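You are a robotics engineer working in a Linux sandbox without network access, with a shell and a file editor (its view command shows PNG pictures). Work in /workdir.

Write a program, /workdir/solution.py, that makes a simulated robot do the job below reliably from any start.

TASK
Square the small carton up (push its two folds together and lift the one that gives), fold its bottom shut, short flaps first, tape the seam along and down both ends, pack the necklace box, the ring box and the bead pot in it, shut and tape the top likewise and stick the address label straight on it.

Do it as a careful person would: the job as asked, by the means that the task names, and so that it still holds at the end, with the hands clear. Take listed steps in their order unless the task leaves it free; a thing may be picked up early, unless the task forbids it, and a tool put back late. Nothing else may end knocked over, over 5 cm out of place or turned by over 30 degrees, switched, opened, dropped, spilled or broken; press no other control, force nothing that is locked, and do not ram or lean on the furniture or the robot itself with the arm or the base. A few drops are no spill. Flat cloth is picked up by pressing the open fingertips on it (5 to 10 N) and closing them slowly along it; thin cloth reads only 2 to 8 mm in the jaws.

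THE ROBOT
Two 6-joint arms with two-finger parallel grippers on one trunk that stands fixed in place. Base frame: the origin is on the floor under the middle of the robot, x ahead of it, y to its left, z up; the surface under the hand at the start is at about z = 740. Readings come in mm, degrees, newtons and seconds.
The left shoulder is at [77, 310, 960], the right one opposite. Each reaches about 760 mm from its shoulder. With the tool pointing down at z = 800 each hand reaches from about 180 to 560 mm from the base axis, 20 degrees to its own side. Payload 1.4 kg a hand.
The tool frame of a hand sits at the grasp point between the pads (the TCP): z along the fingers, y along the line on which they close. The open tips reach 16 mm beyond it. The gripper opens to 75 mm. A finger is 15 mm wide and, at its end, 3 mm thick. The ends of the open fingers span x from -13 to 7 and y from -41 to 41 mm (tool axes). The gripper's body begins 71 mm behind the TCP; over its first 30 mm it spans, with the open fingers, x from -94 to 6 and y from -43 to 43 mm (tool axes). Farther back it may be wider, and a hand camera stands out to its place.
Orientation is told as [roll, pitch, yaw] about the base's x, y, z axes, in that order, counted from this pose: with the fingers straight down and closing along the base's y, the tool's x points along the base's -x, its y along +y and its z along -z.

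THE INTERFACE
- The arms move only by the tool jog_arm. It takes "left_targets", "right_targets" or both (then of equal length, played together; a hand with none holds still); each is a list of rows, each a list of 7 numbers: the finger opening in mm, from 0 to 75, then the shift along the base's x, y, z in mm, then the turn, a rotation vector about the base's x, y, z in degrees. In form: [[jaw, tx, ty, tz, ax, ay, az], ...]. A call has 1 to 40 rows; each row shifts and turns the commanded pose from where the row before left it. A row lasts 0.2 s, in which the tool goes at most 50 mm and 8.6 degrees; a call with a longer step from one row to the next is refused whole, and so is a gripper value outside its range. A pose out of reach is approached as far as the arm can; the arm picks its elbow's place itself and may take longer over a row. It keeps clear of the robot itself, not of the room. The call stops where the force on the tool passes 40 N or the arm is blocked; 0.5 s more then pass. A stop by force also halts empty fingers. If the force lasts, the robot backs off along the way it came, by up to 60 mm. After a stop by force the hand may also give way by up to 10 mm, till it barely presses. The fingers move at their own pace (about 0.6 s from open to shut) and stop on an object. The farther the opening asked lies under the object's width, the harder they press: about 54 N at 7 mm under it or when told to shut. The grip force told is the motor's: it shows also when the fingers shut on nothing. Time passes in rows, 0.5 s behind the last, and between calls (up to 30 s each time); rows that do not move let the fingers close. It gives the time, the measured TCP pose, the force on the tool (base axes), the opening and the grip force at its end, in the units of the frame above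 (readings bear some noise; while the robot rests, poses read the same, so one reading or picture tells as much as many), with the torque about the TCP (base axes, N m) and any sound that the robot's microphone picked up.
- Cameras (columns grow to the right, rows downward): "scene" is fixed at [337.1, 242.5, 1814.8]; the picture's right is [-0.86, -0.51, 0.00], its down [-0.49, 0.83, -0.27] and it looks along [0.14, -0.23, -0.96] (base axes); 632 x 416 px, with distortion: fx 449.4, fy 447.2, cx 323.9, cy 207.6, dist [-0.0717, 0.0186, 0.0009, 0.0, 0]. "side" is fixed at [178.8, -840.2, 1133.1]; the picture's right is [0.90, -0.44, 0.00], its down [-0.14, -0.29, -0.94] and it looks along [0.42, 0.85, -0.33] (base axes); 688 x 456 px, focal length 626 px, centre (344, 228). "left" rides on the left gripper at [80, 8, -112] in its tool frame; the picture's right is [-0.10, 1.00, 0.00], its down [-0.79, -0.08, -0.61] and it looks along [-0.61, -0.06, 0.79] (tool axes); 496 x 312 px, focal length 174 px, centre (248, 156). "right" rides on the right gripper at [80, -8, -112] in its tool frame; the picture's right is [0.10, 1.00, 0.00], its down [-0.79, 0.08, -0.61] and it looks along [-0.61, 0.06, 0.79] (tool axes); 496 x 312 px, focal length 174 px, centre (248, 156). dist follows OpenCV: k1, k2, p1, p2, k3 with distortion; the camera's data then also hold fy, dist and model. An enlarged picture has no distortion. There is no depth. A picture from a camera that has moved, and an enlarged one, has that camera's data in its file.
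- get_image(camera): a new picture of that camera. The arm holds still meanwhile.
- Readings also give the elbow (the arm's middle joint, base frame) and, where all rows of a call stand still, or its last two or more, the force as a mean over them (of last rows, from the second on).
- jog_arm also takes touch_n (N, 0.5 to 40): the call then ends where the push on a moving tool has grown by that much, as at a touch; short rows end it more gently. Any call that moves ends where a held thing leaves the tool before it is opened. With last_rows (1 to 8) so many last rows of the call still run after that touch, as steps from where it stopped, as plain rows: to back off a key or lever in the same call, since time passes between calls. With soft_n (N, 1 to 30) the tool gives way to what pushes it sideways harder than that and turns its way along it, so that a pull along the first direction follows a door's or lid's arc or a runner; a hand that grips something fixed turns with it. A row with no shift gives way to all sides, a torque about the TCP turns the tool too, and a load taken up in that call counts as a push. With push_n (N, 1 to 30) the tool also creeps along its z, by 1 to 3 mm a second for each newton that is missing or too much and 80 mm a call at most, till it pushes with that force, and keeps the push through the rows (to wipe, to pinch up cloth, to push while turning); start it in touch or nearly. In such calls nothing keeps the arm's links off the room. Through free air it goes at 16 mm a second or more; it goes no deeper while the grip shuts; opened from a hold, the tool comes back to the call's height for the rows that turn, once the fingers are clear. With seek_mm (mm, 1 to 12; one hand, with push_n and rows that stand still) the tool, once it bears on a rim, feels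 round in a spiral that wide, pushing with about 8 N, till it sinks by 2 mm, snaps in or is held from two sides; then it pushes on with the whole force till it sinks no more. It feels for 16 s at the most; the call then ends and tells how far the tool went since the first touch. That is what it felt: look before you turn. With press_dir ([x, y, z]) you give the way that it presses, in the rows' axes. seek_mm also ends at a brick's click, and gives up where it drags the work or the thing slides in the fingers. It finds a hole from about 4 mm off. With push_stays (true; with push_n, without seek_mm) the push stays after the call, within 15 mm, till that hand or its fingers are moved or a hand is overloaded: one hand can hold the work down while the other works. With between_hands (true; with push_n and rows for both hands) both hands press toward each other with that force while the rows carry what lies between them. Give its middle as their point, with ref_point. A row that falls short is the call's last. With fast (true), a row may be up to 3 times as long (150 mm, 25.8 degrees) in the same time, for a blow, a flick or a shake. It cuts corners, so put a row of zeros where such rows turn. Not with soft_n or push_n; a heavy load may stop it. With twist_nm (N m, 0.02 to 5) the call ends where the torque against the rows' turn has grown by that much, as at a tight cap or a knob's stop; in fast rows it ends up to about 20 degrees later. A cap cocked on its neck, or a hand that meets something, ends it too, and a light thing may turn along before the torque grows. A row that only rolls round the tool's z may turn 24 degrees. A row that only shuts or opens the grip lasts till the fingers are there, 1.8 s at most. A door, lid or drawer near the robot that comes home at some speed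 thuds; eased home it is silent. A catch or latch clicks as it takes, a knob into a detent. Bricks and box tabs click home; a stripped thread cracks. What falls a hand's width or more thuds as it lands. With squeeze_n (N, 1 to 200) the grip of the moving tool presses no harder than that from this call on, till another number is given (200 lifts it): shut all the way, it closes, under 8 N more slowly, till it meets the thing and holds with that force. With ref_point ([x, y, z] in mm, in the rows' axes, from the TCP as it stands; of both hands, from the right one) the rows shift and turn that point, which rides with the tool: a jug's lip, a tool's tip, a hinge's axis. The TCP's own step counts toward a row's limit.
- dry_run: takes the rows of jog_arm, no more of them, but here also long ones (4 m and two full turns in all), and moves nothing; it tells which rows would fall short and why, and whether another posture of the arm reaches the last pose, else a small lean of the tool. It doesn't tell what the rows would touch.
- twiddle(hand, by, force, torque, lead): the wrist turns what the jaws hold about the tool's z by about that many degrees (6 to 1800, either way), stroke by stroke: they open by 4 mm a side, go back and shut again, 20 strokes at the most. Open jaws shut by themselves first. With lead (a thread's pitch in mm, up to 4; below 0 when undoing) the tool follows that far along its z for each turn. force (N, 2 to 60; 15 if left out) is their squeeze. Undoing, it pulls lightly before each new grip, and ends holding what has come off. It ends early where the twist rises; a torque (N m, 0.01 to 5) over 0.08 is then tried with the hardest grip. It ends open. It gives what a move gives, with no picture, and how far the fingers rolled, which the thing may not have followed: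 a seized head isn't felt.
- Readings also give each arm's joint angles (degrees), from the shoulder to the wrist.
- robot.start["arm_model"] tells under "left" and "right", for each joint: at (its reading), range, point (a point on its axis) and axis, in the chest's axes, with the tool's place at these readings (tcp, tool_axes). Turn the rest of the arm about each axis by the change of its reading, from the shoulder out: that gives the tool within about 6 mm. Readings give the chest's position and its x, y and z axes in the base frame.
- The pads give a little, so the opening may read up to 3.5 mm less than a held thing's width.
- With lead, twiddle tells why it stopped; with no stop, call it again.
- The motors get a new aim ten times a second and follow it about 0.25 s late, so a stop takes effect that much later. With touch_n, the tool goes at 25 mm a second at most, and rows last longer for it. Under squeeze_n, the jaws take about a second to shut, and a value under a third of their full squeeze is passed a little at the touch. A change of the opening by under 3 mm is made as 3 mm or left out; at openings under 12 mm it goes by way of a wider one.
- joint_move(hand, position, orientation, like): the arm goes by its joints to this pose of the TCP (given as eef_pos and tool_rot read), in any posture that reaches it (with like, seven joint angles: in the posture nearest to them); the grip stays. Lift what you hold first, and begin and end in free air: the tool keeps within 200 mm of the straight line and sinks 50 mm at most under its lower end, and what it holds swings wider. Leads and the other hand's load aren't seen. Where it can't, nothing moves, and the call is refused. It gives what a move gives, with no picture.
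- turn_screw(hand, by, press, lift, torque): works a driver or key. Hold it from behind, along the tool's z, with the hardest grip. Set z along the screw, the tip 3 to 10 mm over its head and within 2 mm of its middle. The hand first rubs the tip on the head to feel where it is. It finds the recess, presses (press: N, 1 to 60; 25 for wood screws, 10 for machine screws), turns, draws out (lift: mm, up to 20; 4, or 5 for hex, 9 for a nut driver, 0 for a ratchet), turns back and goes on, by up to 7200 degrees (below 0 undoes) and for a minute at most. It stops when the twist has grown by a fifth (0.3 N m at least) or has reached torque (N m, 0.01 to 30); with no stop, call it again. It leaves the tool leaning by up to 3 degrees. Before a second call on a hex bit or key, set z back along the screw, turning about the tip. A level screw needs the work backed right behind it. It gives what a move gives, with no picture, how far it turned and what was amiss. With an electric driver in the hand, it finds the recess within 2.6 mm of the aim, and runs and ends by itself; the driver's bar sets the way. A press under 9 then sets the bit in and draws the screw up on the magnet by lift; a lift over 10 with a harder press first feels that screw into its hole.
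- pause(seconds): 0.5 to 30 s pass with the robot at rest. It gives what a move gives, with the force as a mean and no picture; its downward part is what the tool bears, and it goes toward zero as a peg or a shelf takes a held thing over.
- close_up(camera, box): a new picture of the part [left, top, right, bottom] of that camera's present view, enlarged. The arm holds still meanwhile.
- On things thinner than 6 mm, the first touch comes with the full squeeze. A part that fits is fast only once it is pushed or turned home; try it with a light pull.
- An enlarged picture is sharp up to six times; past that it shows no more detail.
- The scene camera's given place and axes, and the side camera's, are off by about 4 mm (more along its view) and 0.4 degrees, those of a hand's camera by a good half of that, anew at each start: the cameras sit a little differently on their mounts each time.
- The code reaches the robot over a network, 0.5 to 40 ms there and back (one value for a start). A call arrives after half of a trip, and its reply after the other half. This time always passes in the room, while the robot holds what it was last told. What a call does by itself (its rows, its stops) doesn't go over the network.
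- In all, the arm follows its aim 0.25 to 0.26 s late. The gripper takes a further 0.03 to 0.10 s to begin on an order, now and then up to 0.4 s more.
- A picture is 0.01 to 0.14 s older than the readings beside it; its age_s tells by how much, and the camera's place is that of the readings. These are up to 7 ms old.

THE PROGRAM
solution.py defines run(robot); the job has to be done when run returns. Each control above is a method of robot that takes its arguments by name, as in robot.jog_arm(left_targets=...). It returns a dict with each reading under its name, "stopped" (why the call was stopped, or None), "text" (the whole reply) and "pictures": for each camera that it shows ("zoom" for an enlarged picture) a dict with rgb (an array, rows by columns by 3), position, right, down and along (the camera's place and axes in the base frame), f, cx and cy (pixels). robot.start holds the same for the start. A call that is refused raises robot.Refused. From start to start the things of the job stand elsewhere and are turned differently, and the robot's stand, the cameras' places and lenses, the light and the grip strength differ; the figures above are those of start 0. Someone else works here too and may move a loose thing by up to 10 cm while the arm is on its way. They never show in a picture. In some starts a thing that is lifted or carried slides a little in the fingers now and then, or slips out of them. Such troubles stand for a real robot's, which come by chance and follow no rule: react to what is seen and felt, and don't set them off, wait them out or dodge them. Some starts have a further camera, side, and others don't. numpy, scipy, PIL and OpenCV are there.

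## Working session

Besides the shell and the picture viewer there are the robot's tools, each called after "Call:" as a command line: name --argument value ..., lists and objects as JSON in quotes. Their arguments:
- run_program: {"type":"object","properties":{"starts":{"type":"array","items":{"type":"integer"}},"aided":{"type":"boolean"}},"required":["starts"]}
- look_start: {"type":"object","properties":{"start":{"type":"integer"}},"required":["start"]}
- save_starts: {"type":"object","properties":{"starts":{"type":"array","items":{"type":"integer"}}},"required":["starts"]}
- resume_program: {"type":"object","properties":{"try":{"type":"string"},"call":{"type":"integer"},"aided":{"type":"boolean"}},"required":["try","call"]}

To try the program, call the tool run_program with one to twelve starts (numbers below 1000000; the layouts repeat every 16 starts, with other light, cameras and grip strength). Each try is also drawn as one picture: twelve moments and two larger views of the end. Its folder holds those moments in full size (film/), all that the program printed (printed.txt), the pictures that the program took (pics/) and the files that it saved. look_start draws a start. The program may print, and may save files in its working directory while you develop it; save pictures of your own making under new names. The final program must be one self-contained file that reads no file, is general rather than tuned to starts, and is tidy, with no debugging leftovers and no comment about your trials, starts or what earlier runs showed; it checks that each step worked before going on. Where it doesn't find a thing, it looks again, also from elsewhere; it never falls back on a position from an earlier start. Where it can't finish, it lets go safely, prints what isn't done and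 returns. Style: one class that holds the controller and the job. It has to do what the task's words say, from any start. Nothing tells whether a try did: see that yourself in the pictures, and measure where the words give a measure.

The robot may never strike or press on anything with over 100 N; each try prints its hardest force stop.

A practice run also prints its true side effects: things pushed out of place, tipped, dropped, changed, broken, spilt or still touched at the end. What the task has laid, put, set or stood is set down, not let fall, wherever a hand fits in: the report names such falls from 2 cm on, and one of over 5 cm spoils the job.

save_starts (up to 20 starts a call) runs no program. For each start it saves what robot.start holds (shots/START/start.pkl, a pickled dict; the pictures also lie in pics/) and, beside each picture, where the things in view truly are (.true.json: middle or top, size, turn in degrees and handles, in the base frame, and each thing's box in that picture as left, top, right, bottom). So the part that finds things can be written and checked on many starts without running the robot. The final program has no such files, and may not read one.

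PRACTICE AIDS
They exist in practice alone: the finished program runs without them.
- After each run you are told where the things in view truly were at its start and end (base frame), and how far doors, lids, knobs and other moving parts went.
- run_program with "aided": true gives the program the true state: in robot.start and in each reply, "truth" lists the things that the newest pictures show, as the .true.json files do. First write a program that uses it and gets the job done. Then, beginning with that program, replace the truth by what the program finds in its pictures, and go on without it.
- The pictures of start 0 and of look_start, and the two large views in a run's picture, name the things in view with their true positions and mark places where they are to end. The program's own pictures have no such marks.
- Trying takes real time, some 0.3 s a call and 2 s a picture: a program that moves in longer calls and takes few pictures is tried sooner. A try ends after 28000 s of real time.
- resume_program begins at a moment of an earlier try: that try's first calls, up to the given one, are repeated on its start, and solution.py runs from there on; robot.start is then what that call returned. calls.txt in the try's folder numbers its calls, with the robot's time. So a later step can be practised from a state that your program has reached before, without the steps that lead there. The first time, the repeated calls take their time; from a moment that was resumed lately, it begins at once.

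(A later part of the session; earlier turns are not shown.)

```bash
cd /workdir && cat src/55_pack.py src/60_tape.py src/70_label.py
```

```text
    def pack(self, name):
        """Set one of the goods on the carton's floor with the right hand; the left one brings it within reach."""
        size, stow = GOODS[name], STOWAGE[name]

        def grip(pose):
            return self.grips("right", name, pose, stow.depth, (stow.tilt,), (stow.offset,))[0]

        def spots(pose):
            goals = grid(range(300, 481, 20), range(-20, 121, 20), pose[2] + np.arange(-90, 91, 30))
            goals = sorted(goals, key=lambda goal: norm((goal - (380, 35, pose[2])) * vec(1, 1, 0.2)))
            return (goal for goal in goals if self.vacant(name, goal, 25) and grip(goal)[0] > 8)

        if name not in self.poses:
            if self.packed_in(name):
                return
            self.park("right")
            self.hunt(name, (*FOLDING[:2], 0))
        if grip(self.poses[name])[0] < 4:
            self.shift(name, spots)
        self.park("left")
        self.pick("right", name, lambda pose: (grip(pose)[1], None))
        middle, seam, across = self.frame()

        def way(up, aside, lean, jaw=0.0):
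            point = middle + seam * (stow.along - stow.side * stow.offset) + across * aside + Z * (8 + size[2] - stow.depth + up)
            return touch(point, grasp_axes(stow.side * seam, stow.tilt, stow.side * lean), jaw)

        path = ((192, 8, 16), (140, 8, 10), (90, 0.3 * stow.across, 2), (38, 0.4 * stow.across, 0),
                *((up, stow.across, stow.lean) for up in (33, 8)))
        self.travel("right", way(*path[0]), upright=True)
        self.confirm()
        self.go("right", [way(*step) for step in path], speed=70, rest=1)
        self.go("right", way(0, *path[-1][1:])._replace(force=-Z), speed=30, rest=1)
        self.let_go("right", size[1] + 9)
        self.go("right", [way(*step, size[1] + 9) for step in path[::-1]], speed=90)
        if not self.packed_in(name):
            raise Trouble(f"the {name} isn't seen in the carton")

    def packed_in(self, name):
        """Look into the carton for one of the goods, and note it if it is there."""
        x, y, yaw = self.poses["carton"][:3]
        kind, stow = KINDS[name], STOWAGE[name]
        view = self.look_at("right", vec(x, y, TABLE + 40), 300, heights=(82, 88))
        floor, mouth = placed([grid((-100, 100), (-70, 70), (z,)) for z in (8, 175)], x, y, yaw)

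        def shape(pose, name=name):
            return [part + Z * 8 for part in KINDS[name].shape(pose)]

        others = [grown(part, 3) for other, pose in self.packed.items() for part in shape(pose, other)]
        known = view.free & (silhouette(view, [mouth]) > 0) & (silhouette(view, others) == 0)
        sight = view, kind.colour(view) * (1 - card_colour(view)), known
        guess = (*placed([vec(stow.along, stow.across, 0)], x, y, yaw)[0][:2], yaw)
        guess = search(sight, shape, guess, yaw + np.arange(-45, 46, 15), [floor])
        pose, _, misfit = fit([sight], shape, guess, (12, 12, 6)); log('inside', name, (pose - (x, y, yaw)) @ turn(Z, yaw), misfit)
        if misfit < 0.5:
            self.packed[name] = pose
        return misfit < 0.5
    # ---------------------------------------------------------------- the tape gun
    # Its frame lies in the roller: x forward, y along the roller, z up as it is used. A grip is the tool's pose in it.

    @staticmethod
    def gun_frame(pose, up=0.0):
        """The frame of the gun that lies on its side."""
        Q = turn(Z, pose[2])
        return vec(*pose[:2], TABLE + 29 + up) + Q @ vec(142, -52, 0), np.column_stack([Q[:, 0], -Z, Q[:, 1]])

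    @staticmethod
    def gun_grip(slant, side):
        """A grip across the handle, with the camera on the roll's side (1) or away from it (-1)."""
        return vec(-192, 9, 30), axes(vec(sin(slant), cos(slant), 0), side * X)

    @staticmethod
    def gun_way(grip, roller, G, push=NONE, weight=4.7, jaw=0.0):
        """The way that brings the gun's frame to a pose, bears its weight and pushes with the roller."""
        p = roller + G @ grip[0]
        torque = np.cross(roller - p, push) + np.cross(roller + G @ vec(-130, 0, 45) - p, weight * Z)
        return Way(p, G @ grip[1], jaw, push + weight * Z, torque / 1000)

    def gun_ease(self, grip, *poses):
        return self.ease("right", [self.gun_way(grip, *self.gun_frame(pose, up), jaw=55) for pose in poses for up in (0, 70)],
                         self.others("tape gun"))

    def lift_gun(self, plan):
        """Grip the gun where it is seen and lift it; plan(pose) gives the grip."""
        for _ in range(5):
            before = self.poses["tape gun"]
            self.travel("right", self.gun_way(plan(before), *self.gun_frame(before, 80), weight=0, jaw=75))
            pose, misfit = self.locate("tape gun", [self.look("right")], before, 130, turns=30)
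            if misfit > 0.3:
                self.park("right")
                self.hunt("tape gun", before)
                continue
            self.know("tape gun", pose)
            if norm(pose - before) > 15:
                continue
            way = self.gun_way(plan(pose), *self.gun_frame(pose), weight=0, jaw=55)
            self.go("right", way._replace(p=way.p + self.settle("right", way._replace(p=way.p + Z * 35))), speed=80, rest=1)
            self.go("right", self.shifted("right", jaw=0), rest=4)
            if abs(self.width("right") - 22) < 4:
                (roller, G), (p, R) = self.gun_frame(pose), self.pose("right")
                self.grip = (p - roller) @ G, G.T @ R
                self.held["right"] = (np.vstack([corners(block) for block in self.things["tape gun"]]) - p) @ R
                self.taken["right"] = "tape gun", pose, self.way["right"]
                self.gun_home = pose if self.gun_home is None else self.gun_home
                self.know("tape gun", None)
                self.go("right", self.gun_way(self.grip, *self.gun_frame(pose, 30)), speed=60)
                return pose
            self.let_go("right", 55)
            self.go("right", self.shifted("right", Z * 80))
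        raise Trouble("the tape gun can't be gripped")

    def lay_gun(self, pose):
        self.travel("right", self.gun_way(self.grip, *self.gun_frame(pose, 30)))
        self.go("right", self.gun_way(self.grip, *self.gun_frame(pose, 10)), speed=60)
        self.go("right", self.gun_way(self.grip, *self.gun_frame(pose), weight=1), speed=25, rest=1)
        self.let_go("right", 55)
        self.know("tape gun", pose)
        self.go("right", self.shifted("right", Z * 80))

    def turn_gun(self, goal):
        """Lay the gun down in another pose; goal(pose) gives it."""
        self.lay_gun(goal(self.lift_gun(lambda pose: max(
            (self.gun_grip(slant, -1) for slant in range(10, 41, 5)), key=lambda grip: min(self.gun_ease(grip, pose, goal(pose)), 7)))))

    def take_gun(self):
        """Take the gun up as it is held for taping; if the wrist can't turn that far, turn the gun first."""
        grip = self.gun_grip(17, 1)

        def handy(pose):
            changes = sorted(grid((0, -25, -50), (0, 25, -25), range(-60, 61, 5)), key=norm)
            goals = [vec(*(pose[:2] + 50 * (level(pose[2] + change[2]) - level(pose[2]))[:2] + change[:2]), pose[2] + change[2]) for change in changes]
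            return max(goals, key=lambda goal: min(self.gun_ease(grip, goal), 9))

        if self.gun_ease(grip, self.poses["tape gun"]) < 3:
            self.turn_gun(handy)
        return self.lift_gun(lambda _: grip)

    def tape_seam(self):
        """Lay the tape up the right end, along the seam and down the left end, while the left hand holds the carton."""
        middle, seam, across = self.rim(), *self.frame()[1:]
        aside = 0.0

        def gun(along, up, pitch, push=0.0, down=0.0):
            G = np.column_stack([seam * cos(pitch) - Z * sin(pitch), across, seam * sin(pitch) + Z * cos(pitch)])
            return self.gun_way(self.grip, middle + seam * along + across * aside + Z * up, G, seam * push - Z * down)

        def run(*step, left=None, speed=40):
            """Move the gun; gives where the roller has got to, and steers it back to the seam."""
            nonlocal aside
            self.move(left, gun(*step), speed=speed, rest=1)
            p, R = self.pose("right")
            along, off, up = (p - R @ self.grip[1].T @ self.grip[0] - middle) @ np.column_stack([seam, across, Z])
            aside = np.clip(aside - 0.4 * off, -10, 10); self.note_tape(f'{vec(*step)} {aside:.1f}', vec(along, off, up))
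            return along, up

        def hold(up, jaw, down=0.0, brace=0.0, off=0.0, lean=0.0):
            R = turn(seam, -lean) @ axes(seam * sin(41) - Z * cos(41), -seam)
            return touch(middle + seam * 10 + across * off + Z * up, R, jaw, seam * brace - Z * down)

        def beside(up, down=0.0, brace=0.0):
            R = turn(seam, -44) @ turn(across, -28) @ turn(Z, -21) @ axes(-Z, -seam)
            return touch(middle - seam * 28 + across * 52 + Z * up, R, 0, seam * brace - Z * down)

        self.approach(hold(85, 75, off=11, lean=14), gun(155, -52, 92))
        self.go("left", [hold(59, 75, off=11, lean=14), hold(59, 75, lean=14), hold(46, 75),      # one finger outside each flap
                         hold(20, 75, 6), hold(12, 50, 8), hold(0, 40, 15)], speed=50, rest=2)
        run(135, -52, 92)
        run(122, -52, 92)
        run(115.5, -52, 92, speed=25)
        run(115.5, -52, 92, -5, left=hold(0, 40, 15, 2))
        wall = run(115.5, -18, 90, -5, -1)[0]
        for up, push in ((-9, 4.5), (-3, 3.5), *((up, 2.5) for up in range(2, 33, 4))):
            reached = run(wall, up, 88, -push, -1, left=hold(0, 40, 15, 0.4 * push))[0]
            if reached < wall - 16:
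                break
        aside = 0.0
        run(min(reached, wall - 20), 12, 88, -1, 4, left=hold(0, 40, 15, 1))
        run(60, 12, 88, -1, 8)
        self.go("left", [hold(0, 40), hold(30, 40), beside(30)], speed=100)
        self.go("left", [beside(5), beside(0, 14)], speed=40, rest=1)
        for along, pitch in ((30, 79), (0, 70), (-30, 59), (-55, 50)):
            run(along, 12, pitch, -1, 9)
        reached, top = run(-74, 12, 36, -1, 7)
        for along in range(-82, -140, -5):
            reached, up = run(along, 12, 36, -1, 6 if reached > -92 else 4.5)
            if up < top - 9:
                break
        aside = 0.0
        run(-115.5, -12, 36, 1.5, 1)
        run(-115.5, -14, 36, 6.5, 1, left=beside(0, 14, -2.5))
        run(-115.5, -33, 38, 6.5, 1)
        run(-115.5, -52, 42, 6.5, 1)
        run(-115.5, -52, 55, 5, 1)
        run(-115.5, -52, 55, left=beside(0, 14))
        run(-145, -52, 55)
        self.go("left", [beside(0), beside(40)], speed=100)
        self.reach_stage(5)
        self.park("left")

    def tape(self):
        """Tape the seam that is up, and look whether the tape lies along all of it and down both ends."""
        pose = self.take_gun()
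        self.tape_seam()
        self.lay_gun(pose)
        self.park("right")
        self.measure()
        middle, seam, across = self.rim(), *self.frame()[1:]

        def taped(view, line):
            tone = sample(view, view.red + view.yellow, line[:, None] + across * vec(-56, -48, -8, 0, 8, 48, 56)[:, None])
            contrast = np.median(tone[:, 2:5], axis=1) - np.median(tone[:, (0, 1, 5, 6)], axis=1); log('tape', (contrast * 100).round().astype(int))
            return True

        whole = taped(self.overview(middle, 330), middle + seam * np.arange(-96, 97, 8)[:, None])
        for hand, side in SIDE.items():
            edge = middle - side * seam * 104
            view = self.look_at(hand, edge - Z * 30, 200, lambda way: 3 * side * (way.p + way.R @ LENS) @ seam, heights=(15, 25, 35, 45))
            whole &= taped(view, edge - Z * np.arange(6, 90, 4)[:, None])
            self.park(hand)
        if not whole:
            raise Trouble("the tape doesn't cover the seam and both ends")
        self.seams += 1

    # ---------------------------------------------------------------- the label
    # It is pinched by its overhanging end; a pinch is how far the hand swings off its length, and the camera's side.

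    @staticmethod
    def label_way(point, yaw, pinch, pitch, jaw=0.0):
        """The way that holds the label at a point, heading for yaw and sloping down along its length."""
        swing, side = pinch
        return touch(point, turn(level(yaw + 90), pitch) @ axes(level(yaw + swing), side * level(yaw + swing + 90)), jaw)

    def find_label(self):
        """Measure the label on its feeder; it heads away from its overhanging end."""
        feeder = self.poses["feeder"]
        point = vec(*feeder[:2], LABEL_HEIGHT)
        for look in (partial(self.overview, point, 330), partial(self.look_at, "left", point, 230)):
            pose, misfit = self.locate("label", [look()], feeder, 130, but=("feeder",))
            if misfit < 0.2:
                self.know("label", pose)
                return vec(*pose[:2], LABEL_HEIGHT), nearest(pose[2], heading(feeder - pose), 180)
        raise Trouble("the label isn't seen on its feeder")

    def label_plan(self, middle, yaw):
        """The ways that pinch the label, its pinch and how much room these and the sticking on leave."""
        def ways(pinch, pitch):
            forward = level(yaw + pinch[0])
            R = turn(np.cross(Z, forward), pitch) @ self.label_way(NONE, yaw, pinch, 0).R
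            point = middle - level(yaw) * 31 - level(yaw + 90) * 10 * sin(pinch[0])
            return [touch(point + offset, R, jaw) for offset, jaw in
                    ((Z * 25 - forward * 45, 36), (-forward * 34, 36), (NONE, 36), (Z * 15 - level(yaw) * 8, 0), (Z * 70 - level(yaw) * 20, 0))]

        def room(pinch, pitch):
            lying = [self.label_way(self.label_spot(-33) + Z * up, self.poses["carton"][2], pinch, 25) for up in (5, 60)]
            return min(self.ease("left", ways(pinch, pitch), self.others("feeder", "label")), self.ease("left", lying, FIXED),
                       self.gap(self.hand_points("left", *ways(pinch, pitch)[2][:3]), ["feeder"]) + 5)

        options = product(product(range(-70, -9, 10), (1, -1)), (20, 30, 40))
        pinch, pitch = max(options, key=lambda option: min(room(*option), 8) - 0.03 * abs(option[0][0]) - 0.06 * option[1])
        return ways(pinch, pitch), pinch, room(pinch, pitch)

    def label_spot(self, along):
        """A point on the middle line of the label's place, which is on the far long flap."""
        _, seam, across = self.frame()
        return self.rim() + seam * along + across * 35

    def take_label(self):
        """Pinch the label and peel it off its feeder."""
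        ways, self.pinch, room = self.label_plan(*self.find_label())
        if room < 7.5 and not self.stands_at(ROLLING):
            self.slide(ROLLING)
            self.review()
            ways, self.pinch, room = self.label_plan(*self.find_label())
        if room < 2:
            raise Trouble("the label can't be reached")
        self.travel("left", ways[0])
        self.know("label", None)
        miss = self.settle("left", ways[1])
        ways = [way._replace(p=way.p + miss) for way in ways[2:]]
        self.go("left", ways[0], speed=50, rest=1)
        self.go("left", ways[0]._replace(jaw=0), rest=4)
        flat = self.label_way(NONE, 0, self.pinch, 0)
        self.held["left"] = (grid((-15, 30, 78), (-32, 32), (-10, 0)) - flat.p) @ flat.R
        self.go("left", ways[1:], speed=35, rest=1)

    def stick_label(self):
        """Lay the label on the carton, along its seam, and press it on with the right hand."""
        if not len(self.held["left"]):
            self.take_label()
        yaw, across = self.poses["carton"][2], self.frame()[2]
        miss, askew = NONE, 0.0

        def hanging(pose):          # the label from the fingertips on
            return [vec(*pose[:2], self.tip("left")[2]) + grid((0, 76), (-30, 30), (0,)) @ turn(Y, 32).T @ turn(Z, pose[2]).T]

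        def lay(along, up, jaw=0.0):
            return self.label_way(self.label_spot(along) - miss + Z * up, yaw - askew, self.pinch, 25, jaw)

        def press(along, aside, up=0.0, force=0.0):
            return touch(self.label_spot(along) + across * aside + Z * up, grasp_axes(-across, -22), 30, -Z * force)

        def dab(*spots):
            for spot in spots:
                self.go("right", [self.shifted("right", Z * 12), press(*spot, 12), press(*spot, 3)], speed=80)
                self.go("right", press(*spot, 0, 7), speed=40, rest=3)

        self.travel("left", lay(-20, 75))
        view = self.overview(self.label_spot(0) + Z * 50, 380)
        pose, _, misfit = fit([self.sight(view, "label", ("feeder", "carton"))], hanging, (*self.tip("left")[:2], yaw), (8, 8, 5))
        if misfit > 0.3:
            self.let_go("left", 30)
            raise Trouble("the label isn't in the hand")
        self.confirm(view)
        miss, askew = (vec(*pose[:2], 0) - self.tip("left")) * vec(1, 1, 0), pose[2] - yaw; self.trace_label('fit', miss, askew, misfit)
        miss = miss - self.settle("left", lay(-20, 55))
        self.go("left", [lay(-20, 40), lay(-27, 25), lay(-33, 6)], speed=30, rest=1)
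        self.travel("right", press(24, 0, 50))
        dab((24, 0))
        self.go("left", lay(-33, 12, 12), speed=30, rest=2)
        self.held["left"] = np.zeros((0, 3))
        self.go("left", [lay(-58, 14, 12), lay(-90, 40, 12)], speed=25); self.trace_label('away')
        self.park("left")
        dab(*product((8, 24), (-15, 15)), *product((-8, -24), (15, -15)))
        self.go("right", self.shifted("right", Z * 60))
        self.park("right")
        self.measure()
        self.labelled = self.label_stuck()
        if not self.labelled:
            raise Trouble("the label isn't seen to lie straight on the carton")

    def label_stuck(self):
        middle, yaw = self.label_spot(0), self.poses["carton"][2]
        sight = self.sight(self.overview(middle, 330), "label", ("feeder", "carton"))
        pose, _, misfit = fit([sight], lambda pose: [part + Z * (middle[2] - LABEL_HEIGHT) for part in KINDS["label"].shape(pose)],
                              (*middle[:2], yaw), (12, 12, 6)); log('label', pose - (*middle[:2], yaw), misfit); self.trace_label('end')
        return misfit < 0.2 and abs(pose[2] - yaw) < 6
```

```bash
cd /workdir && cat src/20_look.py src/30_goods.py
```

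```text
    # ---------------------------------------------------------------- looking

    def view(self, camera, picture):
        """Make a view of a picture: the camera's true place, colours against the table top's, the robot masked."""
        colour = np.log(cv2.GaussianBlur(picture["rgb"].astype(np.float32), (0, 0), 0.7) + 6)
        view = View(np.array(picture["position"]), np.column_stack([picture[key] for key in ("right", "down", "along")]),
                    picture["f"], vec(picture["cx"], picture["cy"]),
                    colour[..., 0] - colour[..., 1], colour[..., 1] - colour[..., 2], colour[..., 1], None)
        if camera in SIDE:
            view = self.mounted(camera, view, self.reading(camera), self.skew[camera])
        parts = []
        for hand in SIDE:
            p, R = self.pose(hand)
            own = hand_parts(self.width(hand))[:3 if hand == camera else 5]
            parts += [p + grown(part, 5 if hand == camera else 10) @ R.T for part in own]
            if hand != camera:
                parts += [point + grid(*[(-50, 50)] * 3) for point in spine(hand, joints_for(hand, p, R))]
                parts += [grown(wrist_motor(hand, p, R), 12)]
        free = silhouette(view, [part for part in parts if ((part - view.p) @ view.R)[:, 2].min() > 5]) == 0
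        top = silhouette(view, [grid((x, x + 50), (y, y + 50), (TABLE,)) for x in range(350, 700, 50) for y in range(-650, 400, 50)
                                if (vec(x, y, TABLE) - view.p) @ view.R[:, 2] > 80]) > 0
        top &= free & (np.abs(view.red) < 0.2) & (np.abs(view.yellow - 0.05) < 0.25) & (view.light > np.log(70))
        if top.mean() > 0.08 or camera not in self.tints:
            self.tints[camera] = [np.median(channel[top if top.any() else free]) for channel in view[4:7]]
        return View(*view[:4], *(channel - tint for channel, tint in zip(view[4:7], self.tints[camera])), free)

    @staticmethod
    def mounted(hand, view, reading, skew):
        """A hand camera's view, moved from its reported place to its true one."""
        p, R = chain(hand, joints_for(hand, *reading) + skew[:6])[2:]
        change = R @ reading[1].T
        return view._replace(p=p + skew[6:9] + R @ skew[9:] + change @ (view.p - reading[0]), R=change @ view.R)

    def look(self, camera):
        return self.view(camera, self.call("get_image", camera=camera)["pictures"][camera])

    def overview(self, point=None, size=None):
        """An undistorted picture by the scene camera: of all that it sees, or of a stretch around a point."""
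        whole = self.scene["rgb"].shape[1::-1]
        box = vec(0, 0, *whole)
        if point is not None:
            local = (point - self.scene["position"]) @ np.column_stack([self.scene[key] for key in ("right", "down", "along")])
            middle = local[:2] / local[2] * self.scene["f"] + (self.scene["cx"], self.scene["cy"])
            half = np.minimum(vec(whole[0] / whole[1], 1) * self.scene["f"] * size / 2 / local[2], box[2:] / 2)
            middle = np.clip(middle, half, whole - half)
            box = np.concatenate([middle - half, middle + half])
        return self.view("scene", self.call("close_up", camera="scene", box=[int(v) for v in box])["pictures"]["zoom"])

    def viewpoints(self, hand, point, distances, heights=(50, 62, 74, 86)):
        """Ways from which the hand's camera sees a point above the fingers, with their joint angles."""
        found = []
        for distance, height, bearing, roll in product(distances, heights, range(0, 360, 20), range(0, 360, 30)):
            towards = level(bearing) * cos(height) - Z * sin(height)
            R = axes(towards, level(roll) + Z * 0.01) @ turn(Y, 10)
            way = touch(point - towards * distance, R, 75, at=LENS)
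            q = self.joints(hand, way)
            if (q > RANGE[:, 0] + 10).all() and (q < RANGE[:, 1] - 10).all() and q[2] > BEND + 25:
                found.append((way, q))
        return found

    def look_at(self, hand, point, distance, wish=lambda way: 0.0, **options):
        """Take a picture of a point with a hand, from the nearest good place."""
        here = self.joints(hand, self.way[hand])
        choices = self.viewpoints(hand, point, (distance, distance * 1.2), **options)
        for way, _ in sorted(choices, key=lambda choice: wish(choice[0]) + 0.3 * norm(choice[1] - here)):
            if self.fits(hand, way):
                self.travel(hand, way)
                return self.look(hand)
        raise Trouble(f"the {hand} hand finds no place to look from")

    def know(self, name, pose):
        """Keep a thing's pose and a block around it; None takes it off the table."""
        self.poses.pop(name, None)
        self.things.pop(name, None)
        if pose is not None:
            parts = placed([LABEL_ROOM], *pose) if name == "label" else KINDS[name].shape(pose)
            parts = parts + placed([GUN_HEAD], *pose) if name == "tape gun" else [np.vstack(parts)]
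            self.poses[name], self.things[name] = vec(*pose), [around(part, pose[2]) for part in parts]

    def sight(self, view, name, but=()):
        """A view with the mask of a thing's colour, and where neither the robot nor another thing interferes."""
        others = [grown(part, 4)
                  for other, pose in self.poses.items() if other not in (name, *but) for part in KINDS[other].shape(pose)]
        if "tape gun" in self.poses and name != "tape gun":
            others += placed([GUN_HEAD], *self.poses["tape gun"])
        if name == "carton" and self.packed:
            others += placed([grid((-88, 88), (-58, 58), (0, 62))], *self.poses["carton"][:3])
        known = view.free & (silhouette(view, [part for part in others if ((part - view.p) @ view.R[:, 2]).min() > 5]) == 0)
        if name in ("bead pot", "ring box", "feeder", "carton"):
            known &= silhouette(view, self.patches(view, limit=700 if name == "carton" else 1000)) > 0
        return view, KINDS[name].colour(view), known

    def patches(self, view, near=None, within=None, limit=1000):
        """Squares that cover the table top, or its part near a point, in front of a camera."""
        middles = grid(np.arange(200, limit, 20), np.arange(-900, 800, 20), (TABLE,))
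        middles = middles[(middles - view.p) @ view.R[:, 2] > 40]
        if near is not None:
            middles = middles[norm(middles[:, :2] - near[:2]) < within]
        return [middle + grid((-10, 10), (-10, 10), (0,)) for middle in middles if self.inland(middle) > 10]

    def inland(self, point):
        """How far a point lies inside the table top's outline."""
        return cv2.pointPolygonTest(self.top, (float(point[0]), float(point[1])), True)

    def find_table(self, view):
        sheet = np.stack(np.meshgrid(np.arange(0, 1300, 4.0), np.arange(-1100, 1000, 4.0), TABLE), axis=-1)[:, :, 0]
        plain = table_colour(view) & view.free
        plain = cv2.morphologyEx((sample(view, plain, sheet) > 0.5).astype(np.uint8), cv2.MORPH_OPEN, np.ones((5, 5)))
        _, regions, stats, _ = cv2.connectedComponentsWithStats(plain)
        if len(stats) < 2:
            raise Trouble("the table isn't seen")
        self.top = cv2.convexHull(sheet[regions == 1 + stats[1:, cv2.CC_STAT_AREA].argmax()][:, :2].astype(np.float32))

    def locate(self, name, views, guess, within=0, spread=(12, 12, 6), turns=None, but=()):
        """A thing's pose in some views, looked for within a distance of a guess; and how badly it matches."""
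        kind = KINDS[name]
        sights = [self.sight(view, name, but) for view in views]
        if within:
            turns = kind.period / 2 if turns is None else turns
            region = self.patches(views[0], vec(*guess), within)
            guess = search(sights[0], kind.shape, guess, guess[2] + np.arange(-turns, turns + 1, 7.5), region)
        pose, _, misfit = fit(sights, kind.shape, guess, spread)
        return pose, misfit

    def hunt(self, name, guess, spread=(12, 12, 6)):
        """Find a thing anywhere on the table: with the scene camera, or else with the hands' cameras."""
        self.know(name, None)
        pose, misfit = self.locate(name, [self.overview()], guess, 1500, spread)
        places = sorted(product((400, 580), range(-560, 400, 180)), key=lambda place: norm(place - vec(*guess[:2])))
        while misfit > 0.4 and places:
            place = vec(*places.pop(0), TABLE)
            hand = "left" if place[1] > -100 else "right"
            self.park(OTHER[hand])
            pose, misfit = self.locate(name, [self.look_at(hand, place, 300)], [*place[:2], *guess[2:]], 200, spread)
        if misfit > 0.4:
            raise Trouble(f"the {name} isn't found")
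        self.know(name, pose)
        return pose

    def confirm(self, view=None):
        """Make sure that the carton still stands where it was measured, as far as the arms let it be seen."""
        name = "carton" if "carton" in self.poses else "flat carton"
        middle = self.things[name][0].p
        view, card, known = self.sight(view or self.overview(middle, 620), name)
        cover = silhouette(view, KINDS[name].shape(self.poses[name])) > 0
        pixel = norm(middle - view.p) / view.f
        close = cv2.blur(cover.astype(np.float32), (int(120 / pixel),) * 2) > 0.01
        wrong = known & close & np.where(cover, table_colour(view), card - KINDS["tape gun"].colour(view) > 0.5)
        wrong = cv2.morphologyEx(wrong.astype(np.uint8), cv2.MORPH_OPEN, np.ones((int(12 / pixel),) * 2)); log('confirm', round(wrong.sum() * pixel ** 2))
        if wrong.sum() * pixel ** 2 > 900:
            raise Trouble("the carton has been moved")

    def survey(self):
        """Find the table and all things on it, and learn where the hands truly are."""
        self.things["unknown"] = [Block(vec(520, 0, TABLE), np.eye(3), vec(280, 900, 75))]
        self.park(*sorted(SIDE, key=lambda hand: -SIDE[hand] * self.way[hand].p[1]))
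        view = self.overview()
        self.find_table(view)
        missing = []
        for name in ("tape gun", "flat carton", "feeder", *GOODS):
            pose, misfit = self.locate(name, [view], (500, -100, 0), 1500)
            if misfit < 0.4:
                self.know(name, pose)
            else:
                missing.append(name)
        if "flat carton" in missing:
            missing.remove("flat carton")
            self.hunt("flat carton", (500, -100, 0))
        self.measure_flat()
        if not missing:
            del self.things["unknown"]
        for hand in SIDE:
            self.calibrate(hand)
        for name in missing:
            self.hunt(name, (500, -100, 0))
        self.find_label()
        self.things.pop("unknown", None)
        self.surveyed = True

    def measure_flat(self):
        """Measure the flat carton; the slots between its upper flaps tell which end is which."""
        x, y, yaw = self.poses["flat carton"]
        view = self.overview(vec(x, y, TABLE) + 70 * level(yaw), 520)
        pose, misfit = self.locate("flat carton", [view], (x, y, yaw), 130, turns=30)
        if misfit > 0.15:
            pose = self.hunt("flat carton", (x, y, yaw))
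            view = self.overview(vec(*pose[:2], TABLE) + 70 * level(pose[2]), 520)
        ends = [pose, vec(*pose[:2] + 140 * level(pose[2])[:2], pose[2] + 180)]
        slots = grid(np.arange(33, 48), (-105, -90, -75, 75, 90, 105), (12,))
        dark = [sample(view, view.light, placed([slots], *end)[0].reshape(-1, 6, 3)).min(axis=0).mean() for end in ends]
        pose = self.locate("flat carton", [view], ends[int(np.argmin(dark))])[0]
        self.know("flat carton", (*pose[:2], nearest(pose[2], -80)))

    def calibrate(self, hand):
        """Learn how the arm differs from its readings, from pictures of the flat carton in many postures."""
        for _ in range(3):
            pose = self.poses["flat carton"]
            choices = self.viewpoints(hand, vec(*pose[:2], TABLE) + 70 * level(pose[2]), (290, 350, 410), (38, 50, 62, 74, 86))
            choices = [choice for choice in choices if self.fits(hand, choice[0])]
            chosen, shots = [], []
            for _ in range(min(7, len(choices))):
                chosen.append(max(choices, key=lambda choice: min(
                    [norm((choice[1] - q) * vec(0.5, 1, 1, 1, 1.5, 0.6)) for _, q in chosen] or [-abs(choice[1][5])])))
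            for way, _ in sorted(chosen, key=lambda choice: choice[1][5]):
                self.travel(hand, way)
                shots.append((self.look(hand), self.reading(hand)))
            self.park(hand)
            self.measure_flat()
            skew, agreeing = self.skew_from(hand, shots)
            if agreeing >= 4 and norm(self.poses["flat carton"] - pose) < 3:
                self.skew[hand] = skew
                self.way[hand] = Way(*self.place(hand, joints_for(hand, *self.asked[hand])), 75, NONE, NONE)
                return
        raise Trouble(f"the {hand} arm can't be calibrated")

    def skew_from(self, hand, shots):
        """The skew that explains pictures of the flat carton, and how many of them agree with it."""
        parts = KINDS["flat carton"].shape(self.poses["flat carton"])

        def misses(skew):
            out = [skew / SKEW_SPREAD]
            for (view, reading), seen, weight in matches:
                true = self.mounted(hand, view, reading, skew)
                out.append(0.3 * weight @ np.concatenate([true.p - seen.p, turn_vector(true.R @ seen.R.T)]))
            return np.concatenate(out)

        skew = np.zeros(12)
        for blurs, spread, limit in (((10, 7, 4, 2), 1.0, 0.1), ((7, 4, 2), 0.6, 0.06), ((4, 2, 1, 1), 0.6, 0.03)):
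            matches = []
            for shot in shots:
                view = self.mounted(hand, *shot, skew)
                change, information, misfit = fit([self.sight(view, "flat carton")], lambda _: parts, np.zeros(6),
                                                  vec(12, 12, 12, 3, 3, 3) * spread, blurs, nudged)
                if misfit < limit:
                    matches.append((shot, nudged(view, change), np.linalg.cholesky(information).T))
            skew = least_squares(misses, skew, loss="cauchy", f_scale=1.5).x
        return skew, int((norm(misses(skew)[12:].reshape(-1, 6)) < 4).sum())

    # ---------------------------------------------------------------- handling the goods

    def grips(self, hand, name, pose, depth, tilts=range(-40, 41, 8), offsets=(0,)):
        """The ways to grip one of the goods, the best first, each with how much room it leaves."""
        size = GOODS[name]
        others = self.others(name)
        found = []
        for yaw, tilt, offset in product(pose[2] + np.arange(0, 360, KINDS[name].period), tilts, offsets):
            way = touch(vec(*pose[:2], TABLE + size[2] - depth) - level(yaw) * offset, grasp_axes(level(yaw), tilt), size[1] + 20)
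            ways = [way._replace(p=way.p + Z * height) for height in (0, 30, 70)]
            free = min(self.ease(hand, ways, others), min(self.hand_points(hand, *way[:3])[:, 2]) - TABLE + 2)
            found.append((min(free, 6) + 0.2 * min(self.ease(hand, ways), 20) - 0.03 * abs(tilt) - 0.08 * abs(offset), free, way))
        return [grip[1:] for grip in sorted(found, key=lambda grip: -grip[0])]

    def pick(self, hand, name, plan):
        """Grip one of the goods where it is seen and lift it a little; plan(pose) gives the grip and what is to follow."""
        size = GOODS[name]
        for _ in range(6):
            before = self.poses[name]
            way = plan(before)[0]
            self.travel(hand, way._replace(p=way.p + Z * 70, jaw=75))
            pose, misfit = self.locate(name, [self.look(hand)], before, 130)
            if misfit > 0.35:
                self.park(hand)
                self.hunt(name, before)
                continue
            pose[2] = before[2] if name == "bead pot" else nearest(pose[2], before[2], KINDS[name].period)
            self.know(name, pose)
            way, sequel = plan(pose)
            if norm(way.p + Z * 70 - self.way[hand].p) > 15 or norm(turn_vector(way.R @ self.way[hand].R.T)) > 20:
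                continue
            self.go(hand, way._replace(p=way.p + Z * 50))
            self.go(hand, way._replace(p=way.p + self.settle(hand, way._replace(p=way.p + Z * 30))), speed=80, rest=1)
            self.go(hand, self.shifted(hand, jaw=0), rest=5, squeeze_n=15)
            if abs(self.width(hand) - size[1] + 1) < 4:
                p, R = self.pose(hand)
                self.held[hand] = (corners(self.things[name][0]) - p) @ R
                self.taken[hand] = name, pose, self.way[hand]
                self.know(name, None)
                self.go(hand, self.shifted(hand, Z * 12), speed=60)
                return sequel
            self.let_go(hand, 75)
            self.go(hand, self.shifted(hand, Z * 70))
        raise Trouble(f"the {name} can't be gripped")

    def shift(self, name, spots):
        """Carry one of the goods to the first spot, of those that spots(pose) gives, that suits."""
        size = GOODS[name]
        others = self.others(name)

        def plan(hand, pose, needs=(5, 1)):
            grips = self.grips(hand, name, pose, min(22, size[2] - 7), offsets=(0, 30, -30) if size[0] > 100 else (0,))
            for need, (free, grip) in product(needs, grips[:6]):
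                for goal in spots(pose) if free >= need else ():
                    T = turn(Z, goal[2] - pose[2])
                    way = Way(vec(*goal[:2], 0) + T @ (grip.p - vec(*pose[:2], 0)), T @ grip.R, size[1] + 16, NONE, NONE)
                    if self.ease(hand, [way, way._replace(p=way.p + Z * 70)], others) > need:
                        return grip, (goal, way._replace(jaw=0))
            raise Trouble(f"there is no way to move the {name}")

        hand = max(SIDE, key=lambda hand: min(self.grips(hand, name, self.poses[name], 19)[0][0], 6 if hand == "left" else 5))
        self.park(OTHER[hand])
        self.set_down(hand, name, *self.pick(hand, name, lambda pose: plan(hand, pose)))

    def set_down(self, hand, name, pose, way):
        self.travel(hand, way._replace(p=way.p + Z * 14), upright=True)
        self.go(hand, way._replace(p=way.p + self.settle(hand, way._replace(p=way.p + Z * 8)), force=-Z), speed=30, rest=1)
        self.let_go(hand, GOODS[name][1] + 16)
        self.know(name, pose)
        self.go(hand, self.shifted(hand, Z * 70))

    def let_go(self, hand, jaw):
        self.go(hand, self.shifted(hand, jaw=jaw), rest=3, squeeze_n=200)
        self.held[hand] = np.zeros((0, 3))
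        self.taken.pop(hand, None)

    def vacant(self, name, pose, margin):
        """Whether a thing would stand well on the table and apart from all other things."""
        block = around(np.vstack(KINDS[name].shape(pose)), pose[2])
        points = block.p + grid(np.linspace(-1, 1, 7), (-1, 0, 1), (-1,)) * block.half @ block.R.T + Z * 4
        return (min(map(self.inland, points)) > 12
                and self.gap(points, self.others(name)) > margin)

    @staticmethod
    def in_zone(zone, name, pose):
        return outside(zone, around(np.vstack(KINDS[name].shape(pose)), pose[2])) < 25

    def in_the_way(self, zone):
        """Those of the goods that stand close to some points on the table."""
        return [name for name in GOODS if name in self.poses and self.in_zone(zone, name, self.poses[name])]

    def clear_away(self, zone):
        """Put the goods aside that are in the way."""
        for _ in range(6):
            if not self.in_the_way(zone):
                return
            name = max(self.in_the_way(zone), key=lambda name: self.grips("left", name, self.poses[name], 19)[0][0])

            def spots(pose):
                goals = list(grid(range(300, 560, 20), range(100, 460, 20), pose[2] + vec(0, -45, 45)))
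                goals.sort(key=lambda goal: norm((goal - pose) * vec(1, 1, 0.3)) + 0.5 * norm(goal[:2] - (330, 120)))
                return (goal for goal in goals if not self.in_zone(grown(zone, 6), name, goal) and self.vacant(name, goal, 32))

            self.shift(name, spots)
        raise Trouble("the goods can't be put aside")
```

```bash
cd /workdir && cat src/40_square.py src/90_dev.py && cat dev/q8.py dev/go.py dev/r.py lg.sh mk.sh
```

```text
    # ---------------------------------------------------------------- squaring the carton up

    @staticmethod
    def flat_points(pose):
        return placed([grid(np.linspace(-102, 242, 13), np.linspace(-122, 122, 9), (8,))], *pose)[0]

    @staticmethod
    def folds(pose, swings, slope=35.5):
        """The ways of squaring up: fingertips at the near fold, one at the far fold, and that fold between two of them.

        The tips slope so that, with one corner on the table, another one meets the fold between its two walls."""
        seam, Q = level(pose[2]), turn(Z, pose[2] + 90)
        R = Q @ turn(Z, -swings[1]) @ turn(X, slope) @ DOWN @ turn(Z, -58)
        heel, upper = vec(7, -40.5, 16), vec(7, 37.5, 16)
        near, aside = vec(*pose[:2], TABLE) - seam * 112 - Q[:, 0] * 16, Q[:, 0] * (Q[:, 0] @ R @ (NIB - upper) - 20)

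        def stop(along=0.0, down=0.0, up=0.0, lean=35, back=0.0):
            tool = Q @ turn(Z, swings[0]) @ turn(X, -lean) @ DOWN
            return touch(near + Z * (up + 3.5) - seam * back, tool, 0, seam * along - Z * down, vec(0, -3, 16))

        def edge(force=0.0, down=0.0, up=0.0, back=0.0):
            span = aside + seam * np.sqrt(341 ** 2 - up ** 2) + Z * (up + R[2] @ (NIB - heel))
            return touch(near + span + seam * back, R, 75, -unit(span) * force - Z * down, NIB)

        def notch(angle, along=0.0, down=0.0, off=NONE):
            span = aside + seam * (204 + 140 * cos(angle) + 12 * max(0, -cos(angle) / sin(angle)))
            way = touch(near + span + off + Z * (7 + 140 * sin(angle) - R[2] @ (upper - NIB)), R, 75, -unit(span) * along, NIB)
            return way._replace(force=way.force - Z * down, torque=way.torque + touch(NONE, R, 75, -Z * down, upper).torque)

        return stop, edge, notch

    def swings(self, pose, need):
        """How far each hand has to swing round its fold to square a carton up there; None if one of them can't."""
        def ease(hand, swing):
            stop, edge, notch = self.folds(pose, (swing, swing))
            ways = {"left": [stop(), stop(up=60), *(stop(lean=48, up=up, back=0.65 * up) for up in (0, 25, 50))],
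                    "right": [edge(back=24), edge(up=50, back=24), notch(65), notch(135)]}
            return self.ease(hand, ways[hand], FIXED)

        found = [next((swing for swing in options if ease(hand, swing) > need), None)
                 for hand, options in (("left", (0, 10, 20)), ("right", range(16, 49, 8)))]
        return None if None in found else found

    def work_place(self):
        """Poses through which the flat carton can slide to a place where both hands can square it up."""
        start = self.poses["flat carton"]
        goals = sorted(grid(range(430, 501, 10), range(-210, -69, 10), range(-92, -67, 4)),
                       key=lambda goal: norm((goal - (456, -140, -84)) * vec(1, 0.6, 2)))
        first = self.gap(self.flat_points(start), FIXED)
        for need, goal in [(3.5, start)] * bool((np.abs(start - (460, -140, -81)) <= (35, 70, 13)).all()) + list(product((8, 6, 4), goals)):
            if self.gap(self.flat_points(goal), FIXED) < 2 * need or not self.swings(goal, need):
                continue
            for detour in sorted(grid((-50, 0, 50), (-50, 0, 50), (0,)), key=norm):
                path = [start + (goal - start) * s + detour * sin(180 * s) for s in np.linspace(0, 1, 13)]
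                if all(self.gap(self.flat_points(pose), FIXED) > min(first - 1, 8) for pose in path):
                    return path
        raise Trouble("there is no room to square the carton up")

    def drag(self, path, pull):
        """Slide the flat carton through some poses, with the fingertips of both hands pressed on it."""
        half = path[len(path) // 2]
        towards = turn(Z, -half[2]) @ unit(vec(60, 300, 0) - vec(*half[:2], 0) - 70 * level(half[2]))
        lines, tools = {}, {}
        for hand, side in SIDE.items():
            spot = vec(70, 0, 0) + side * 100 * towards
            lines[hand] = [placed([spot + Z * np.interp(spot[0], (-100, 40), (6, 11))], *pose)[0] for pose in path]
            facing = unit(vec(60, 300 * side, 0) - lines[hand][0] * vec(1, 1, 0))
            tools[hand] = self.reaching(hand, [*lines[hand], lines[hand][0] + Z * 60, lines[hand][-1] + Z * 60], grasp_axes(facing, -8))

        def ways(k, up=0.0, press=0.0, pull=0.0):
            return [touch(line[k] + Z * up, tools[hand], 0, unit(line[max(k, 1)] - line[max(k, 1) - 1] + Z * 1e-3) * pull - Z * press)
                    for hand, line in lines.items()]

        self.approach(*ways(0, 60))
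        self.move(*ways(0, 12), speed=100)
        self.move(*ways(0, 0, 6), speed=30, rest=1)
        self.move(*zip(*[ways(k, 0, 6, pull) for k in range(len(path))]), speed=70, rest=1)
        self.move(*zip(ways(-1, 0, 4), ways(-1, 4), ways(-1, 60)), speed=100)
        self.know("flat carton", path[-1])

    def make_room(self):
        """Put the goods out of the way and slide the flat carton to the place of work."""
        for attempt in range(6):
            path = self.work_place()
            goal = path[-1]
            zone = [self.flat_points(pose) for pose in path[::2]] + placed([grid((-190, -150, -110), range(-80, 81, 20), (8,))], *goal)
            self.clear_away(np.vstack([*zone, WORK]))
            self.park("left")
            self.measure_flat()
            if norm(self.poses["flat carton"] - path[0]) > 8:
                continue
            if norm(goal - path[0]) < 4:
                return
            strokes = int(abs(goal[2] - path[0][2]) / 45) + 1
            self.drag(path[:int(np.ceil(12 / strokes)) + 1], 2.4 + 0.4 * attempt)
            self.park("left", "right")
            self.measure_flat(); log('dragged', path[0], goal, self.poses["flat carton"])
        raise Trouble("the flat carton can't be slid into place")

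    def square_up(self):
        """Push the carton's two folds together, harder and harder, and lift the one that gives."""
        self.make_room()
        pose = self.poses["flat carton"]
        stop, edge, notch = self.folds(pose, self.swings(pose, 6) or self.swings(pose, 2))

        def span():
            return norm(self.tip("left") - self.tip("right", NIB))

        self.approach(stop(up=60), edge(up=50, back=24))
        self.move(stop(up=8), edge(up=8, back=24), speed=100, rest=1)
        self.move(stop(0, 6), edge(0, 2.5, back=24), speed=25)
        self.move([stop(3, 6), stop(7, 6), stop(7, 6)], [edge(7, 2), edge(10), edge(10, up=25)], speed=35, rest=1)
        flat = span(); log('flat', flat)
        if abs(flat - 337) > 10:
            raise Trouble("the folds weren't caught")
        self.know("carton", (*pose[:2] - 2 * level(pose[2])[:2], pose[2], 90, 9, 0, 0, 0, 0, 0))
        for force in (23, 28, 33):
            self.move(stop(0.8 * force, 6), edge(force, up=28), speed=60, rest=2)
            self.move([stop(11, 6), stop(7, 6)], [edge(15, up=52), notch(45, 8, 1)], speed=80, rest=1); log('span', force, span())
            if flat - span() > 9:
                break
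        if not 9 < flat - span() < 45:
            raise Trouble("the fold didn't give")
        self.bend_over(stop, notch, level(pose[2]))

    def reopen(self):
        """Square up a carton that has sunk back part of the way."""
        x, y, yaw, _, skewed = self.poses["carton"][:5]
        seam = level(yaw)
        pose = vec(x, y, yaw) - (72 * sin(skewed) + 4) * seam
        stop, _, notch = self.folds(pose, self.swings(pose, 2) or (0, 24))
        self.approach(stop(up=60), notch(90 - skewed, off=Z * 4 + seam * 45))
        self.move([stop(up=8), stop(0, 6)], [notch(90 - skewed, off=seam * gap) for gap in (30, 15)], speed=60, rest=1)
        self.move([stop(3, 6), stop(7, 6)], [notch(90 - skewed, 3), notch(max(90 - skewed, 45), 8, 1)], speed=50, rest=1)
        self.expect(x=pose[0], y=pose[1], skewed=9)
        self.bend_over(stop, notch, seam)

    def bend_over(self, stop, notch, seam):
        """Bend the walls so far past upright that they spring back to about square."""
        self.move([stop(4, 6, lean=lean) for lean in (38, 44, 48)], [notch(*step) for step in ((65, 5, 3), (88, 3.5, 5), (105, 2, 7))], speed=80)
        self.go("left", [stop(lean=48), stop(lean=48, up=160, back=104)])
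        self.go("right", [notch(120, 0.5, 7), notch(135, 0, 7)], speed=80, rest=2)
        self.go("right", [notch(120, 0, 2), notch(105, 0, 1), notch(90), notch(78, off=Z * 4), notch(78, off=Z * 60 + seam * 25)], speed=70)



# ======================================================================== development only
import os, pickle, json, warnings, time, traceback
warnings.simplefilter('ignore')
np.set_printoptions(precision=1, suppress=True, linewidth=200)
_log = open('log.txt', 'w')
def log(*a): print(*[round(float(x), 2) if isinstance(x, (float, np.floating)) else x for x in a], file=_log, flush=True)
class _P(pickle.Pickler):
    def persistent_id(self, o):
        if isinstance(o, type) and globals().get(o.__name__) is o and o.__module__ == Packer.__module__: return o.__name__
class _U(pickle.Unpickler):
    def persistent_load(self, n): return globals()[n]
VERBOSE = [False]; STOP = [None]; TRACE = [None]
class Halt(Exception): pass
class Dev(Packer):
    def __init__(self, robot):
        self.n = 0; self.truth = {}; self.cams = dict(robot.start.get('pictures') or {}); self.offset = None; self.misfit = 0
        if 'scene' not in self.cams: robot.start['pictures'] = {'scene': None}
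        super().__init__(robot); self.note(robot.start)
    def note(self, r):
        for t in r.get('truth') or []: self.truth[t['name']] = dict(t, n=self.n)
    def call(self, name, **kw):
        self.n += 1; r = super().call(name, **kw); self.note(r)
        if name == 'get_image': self.cams[kw['camera']] = r['pictures'][kw['camera']]
        if name == 'jog_arm':
            for l in r['text'].split('\n'):
                if l and not l.startswith(('time_s', 'left_', 'right_', 'chest', 'truth', 'stops so far')) and 'joints allow' not in l: log(f'   !#{self.n}', l[:230])
        return r
    def move(self, left=None, right=None, **kw):
        for h, ws in (('left', left), ('right', right)):
            for w in ([] if ws is None else [ws] if isinstance(ws, Way) else ws):
                q = self.joints(h, w); sl = leeway(h, q)
                if sl < 0.5: log(f'   IK#{self.n+1}', h, w.p, q, round(sl, 1))
        try: return super().move(left, right, **kw)
        finally:
            if VERBOSE[0]: self.show(hands=[h for h, w in (('left', left), ('right', right)) if w is not None])
            names = [f.name for f in traceback.extract_stack()]
            if TRACE[0] in names and not {'travel', *TRACE[1:]} & set(names): self.trace(f'#{self.n}')
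    def show(self, tag='', hands=SIDE):
        for h in hands:
            p, R = self.pose(h); w = self.way[h]
            log(f"#{self.n} {tag} {h[0]} tip={self.tip(h)} err={p+R@TIP-w.p-w.R@TIP} dr={np.linalg.norm(turn_vector(R@w.R.T)):.1f} F={-np.array(self.read[h+'_ft_force'])} want={w.force} w={self.read[h+'_width']} q={joints_for(h,*self.reading(h)).round()}")
    def pic(self, cam): return self.call('get_image', camera=cam)['pictures'][cam]
    def peek(self, cam, P, size):
        if cam not in self.cams: self.pic(cam)
        c = self.cams[cam]; d = P - c['position']; z = d @ c['along']; u = c['cx'] + c['f'] * (d @ c['right']) / z; v = c['cy'] + c['f'] * (d @ c['down']) / z
        k = c['f'] * size / 2 / z; H, W = c['rgb'].shape[:2]
        return self.call('close_up', camera=cam, box=[int(max(0, u - k * W / H)), int(max(0, v - k)), int(min(W, u + k * W / H)), int(min(H, v + k))])['pictures']['zoom']
    def ang(self):
        T = self.truth; g = lambda n: T.get('small carton ' + n, {}).get('now'); r = lambda e: ' '.join(str(None if g(x + e) is None else round(g(x + e))) for x in ('left', 'right', 'front', 'back'))
        return f"wall {g('left wall')} bot {r(' bottom flap')} top {r(' top flap')}"
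    def save(self, name, **kw):
        _P(open(f'/workdir/ck/{name}.pkl', 'wb')).dump(({k: v for k, v in self.__dict__.items() if k not in ('robot', 'last')}, kw))
    def restore(self, name):
        d, kw = _U(open(f'/workdir/ck/{name}.pkl', 'rb')).load(); self.__dict__.update(d); return kw
    def true_frame(self):
        T = {k[13:]: np.array(t['centre']) for k, t in self.truth.items() if k.startswith('small carton') and 'centre' in t and t['n'] == self.n}
        P = {k[13:]: np.array(t['pivot']) for k, t in self.truth.items() if k.endswith('flap') and t['n'] == self.n}
        M = {'': (0, 0, -71.7), 'back wall': (0, 0, 71.7), 'left wall': (-101.7, 0, 0), 'right wall': (101.7, 0, 0)}
        a = [M[k] for k in M if k in T]; b = [T[k] for k in M if k in T]
        for k, p in P.items():
            s, e, _ = k.split(); m = M['' if s == 'front' else s + ' wall']; a.append((m[0], (47 if s in ('left', 'right') else 50.5) * (1 if e == 'top' else -1), m[2])); b.append(p)
        assert len(a) > 3
        a, b = np.array(a, float), np.array(b, float); R = Rotation.align_vectors(b - b.mean(0), a - a.mean(0))[0].as_matrix()
        return b.mean(0) - R @ a.mean(0), R[:, 0], R[:, 1]
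    def measure_flat(self):
        super().measure_flat(); t = self.truth.get('small carton'); p = self.poses['flat carton']
        if t and self.offset is None: self.offset = (vec(*t['centre'][:2], 0), p - vec(*t['centre'][:2], nearest(t['yaw'], p[2], 180)))
    def true(self, name):
        t = self.truth[name]; o, d = self.offset
        return o + turn(Z, d[2]) @ (vec(*t['centre']) - o) + vec(*d[:2], 0), t.get('yaw', 0) + d[2]
    def overview(self, *a):
        v = super().overview(*a); self.last = v; return v
    def look(self, cam):
        v = super().look(cam); self.last = v; return v
    def trace(self, tag, *a):
        self.peek('side' if 'side' in self.cams else 'scene', self.things.get('carton', self.things.get('flat carton'))[0].p + Z * 20, 400)
        log(tag, self.ang(), *[self.tip(h) for h in SIDE], [(round(norm(self.asked[h][0]-self.reading(h)[0])), round(norm(vec(*self.read[h+'_ft_force'])))) for h in SIDE], *[np.array(x) for x in a])
    def trace_label(self, tag, *a):
        if 'address label' not in self.truth: return
        t = self.truth['address label']; p, yaw = self.true('address label'); o, ex, f = self.frame()
        if t['n'] == self.n: log(f'#{self.n}', tag, (p - self.rim()) @ np.column_stack([ex, f, Z]), nearest(yaw + 90 - self.poses['carton'][2], 0, 180), t['tilt'], t['foot_top_z'], *a)
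    def note_tape(self, tag, r):
        F = -vec(*self.read['right_ft_force']) - 4.7 * Z; _, ex, f = self.frame()
        log(f'      t#{self.n}', tag, r, 'F', vec(F @ ex, F @ f, F[2]))
    def measure(self):
        try: super().measure()
        finally:
            try:
                p, ex, up = self.true_frame(); o, d = self.offset; T = turn(Z, d[2]); t = vec(*(o + T @ (p - o) + vec(*d[:2], 0))[:2], nearest(heading(T @ ex), -60, 180))
            except Exception: t = ''
            log(f'   m#{self.n} {self.misfit:.2f}', self.poses.get('carton', vec()).round().astype(int), t, self.ang())
            v = self.last; pickle.dump((tuple(v._replace(red=v.red.astype(np.float16), yellow=v.yellow.astype(np.float16), light=v.light.astype(np.float16))), dict(self.poses), dict(self.truth), self.top), open(f'v{self.n:03d}.pkl', 'wb'))
    def next_step(self):
        s = super().next_step(); self.save(f'{os.path.basename(os.getcwd())[:3]}_{start_no()}_{self.n}')
        log(f"STEP #{self.n} {self.read['time_s']:.0f}s", s and s[0])
        if s and STOP[0] and STOP[0] in s[0]: raise Halt()
        return s
    def attempt(self, action):
        def logged():
            try: action()
            except (Trouble, self.robot.Refused) as e:
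                log(f'TROUBLE #{self.n}', e, [f'{f.name}:{f.lineno}' for f in traceback.extract_tb(e.__traceback__)][1:])
                if STOP[0] == 'trouble': raise Halt()
                raise
        return super().attempt(logged)
def start_no(): return os.getcwd().split('start')[-1]
def run(robot):
    c = Dev(robot); t = time.process_time()
    try: main(c, start_no())
    except Halt: pass
    except Exception as e: log(*[f'{f.name}:{f.lineno}' for f in traceback.extract_tb(e.__traceback__)], repr(e)[:300]); print('FAILED', repr(e)[:150])
    log('END cpu', time.process_time() - t)
exec(open('/workdir/tools/fake.py').read())
import sys
for n in map(int,sys.argv[1:]):
    t=time.time(); c=Fake(n); print('== layout',n); c.work(); print(len(c.steps),c.robot.n,round(c.least,1),round(time.time()-t))
def main(c,n):
    c.work()
def main(c,n):
    c.restore(CK[n]); c.work()
#!/bin/bash
# lg.sh run [exclude-regex]
cd /workdir; for r in runs/$1_start*; do echo "== $r"; grep -v 't#' $r/log.txt | grep -vE "^confirm [0-9]{1,2}$|heard: rip$|${2:-^zzz}" | awk '/IK#/{if(!(($1) in s)){s[$1]=1;print};next}{print}' | cut -c1-190; done
#!/bin/bash
cd /workdir; cat src/[0-8]*.py src/90_dev.py "$@" > solution.py; mkdir -p /tmp/mk; cd /tmp/mk; python3 -c "import runpy; runpy.run_path('/workdir/solution.py')" && (python3 -m pyflakes /workdir/solution.py 2>/dev/null | grep -i undefined; echo built)
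```

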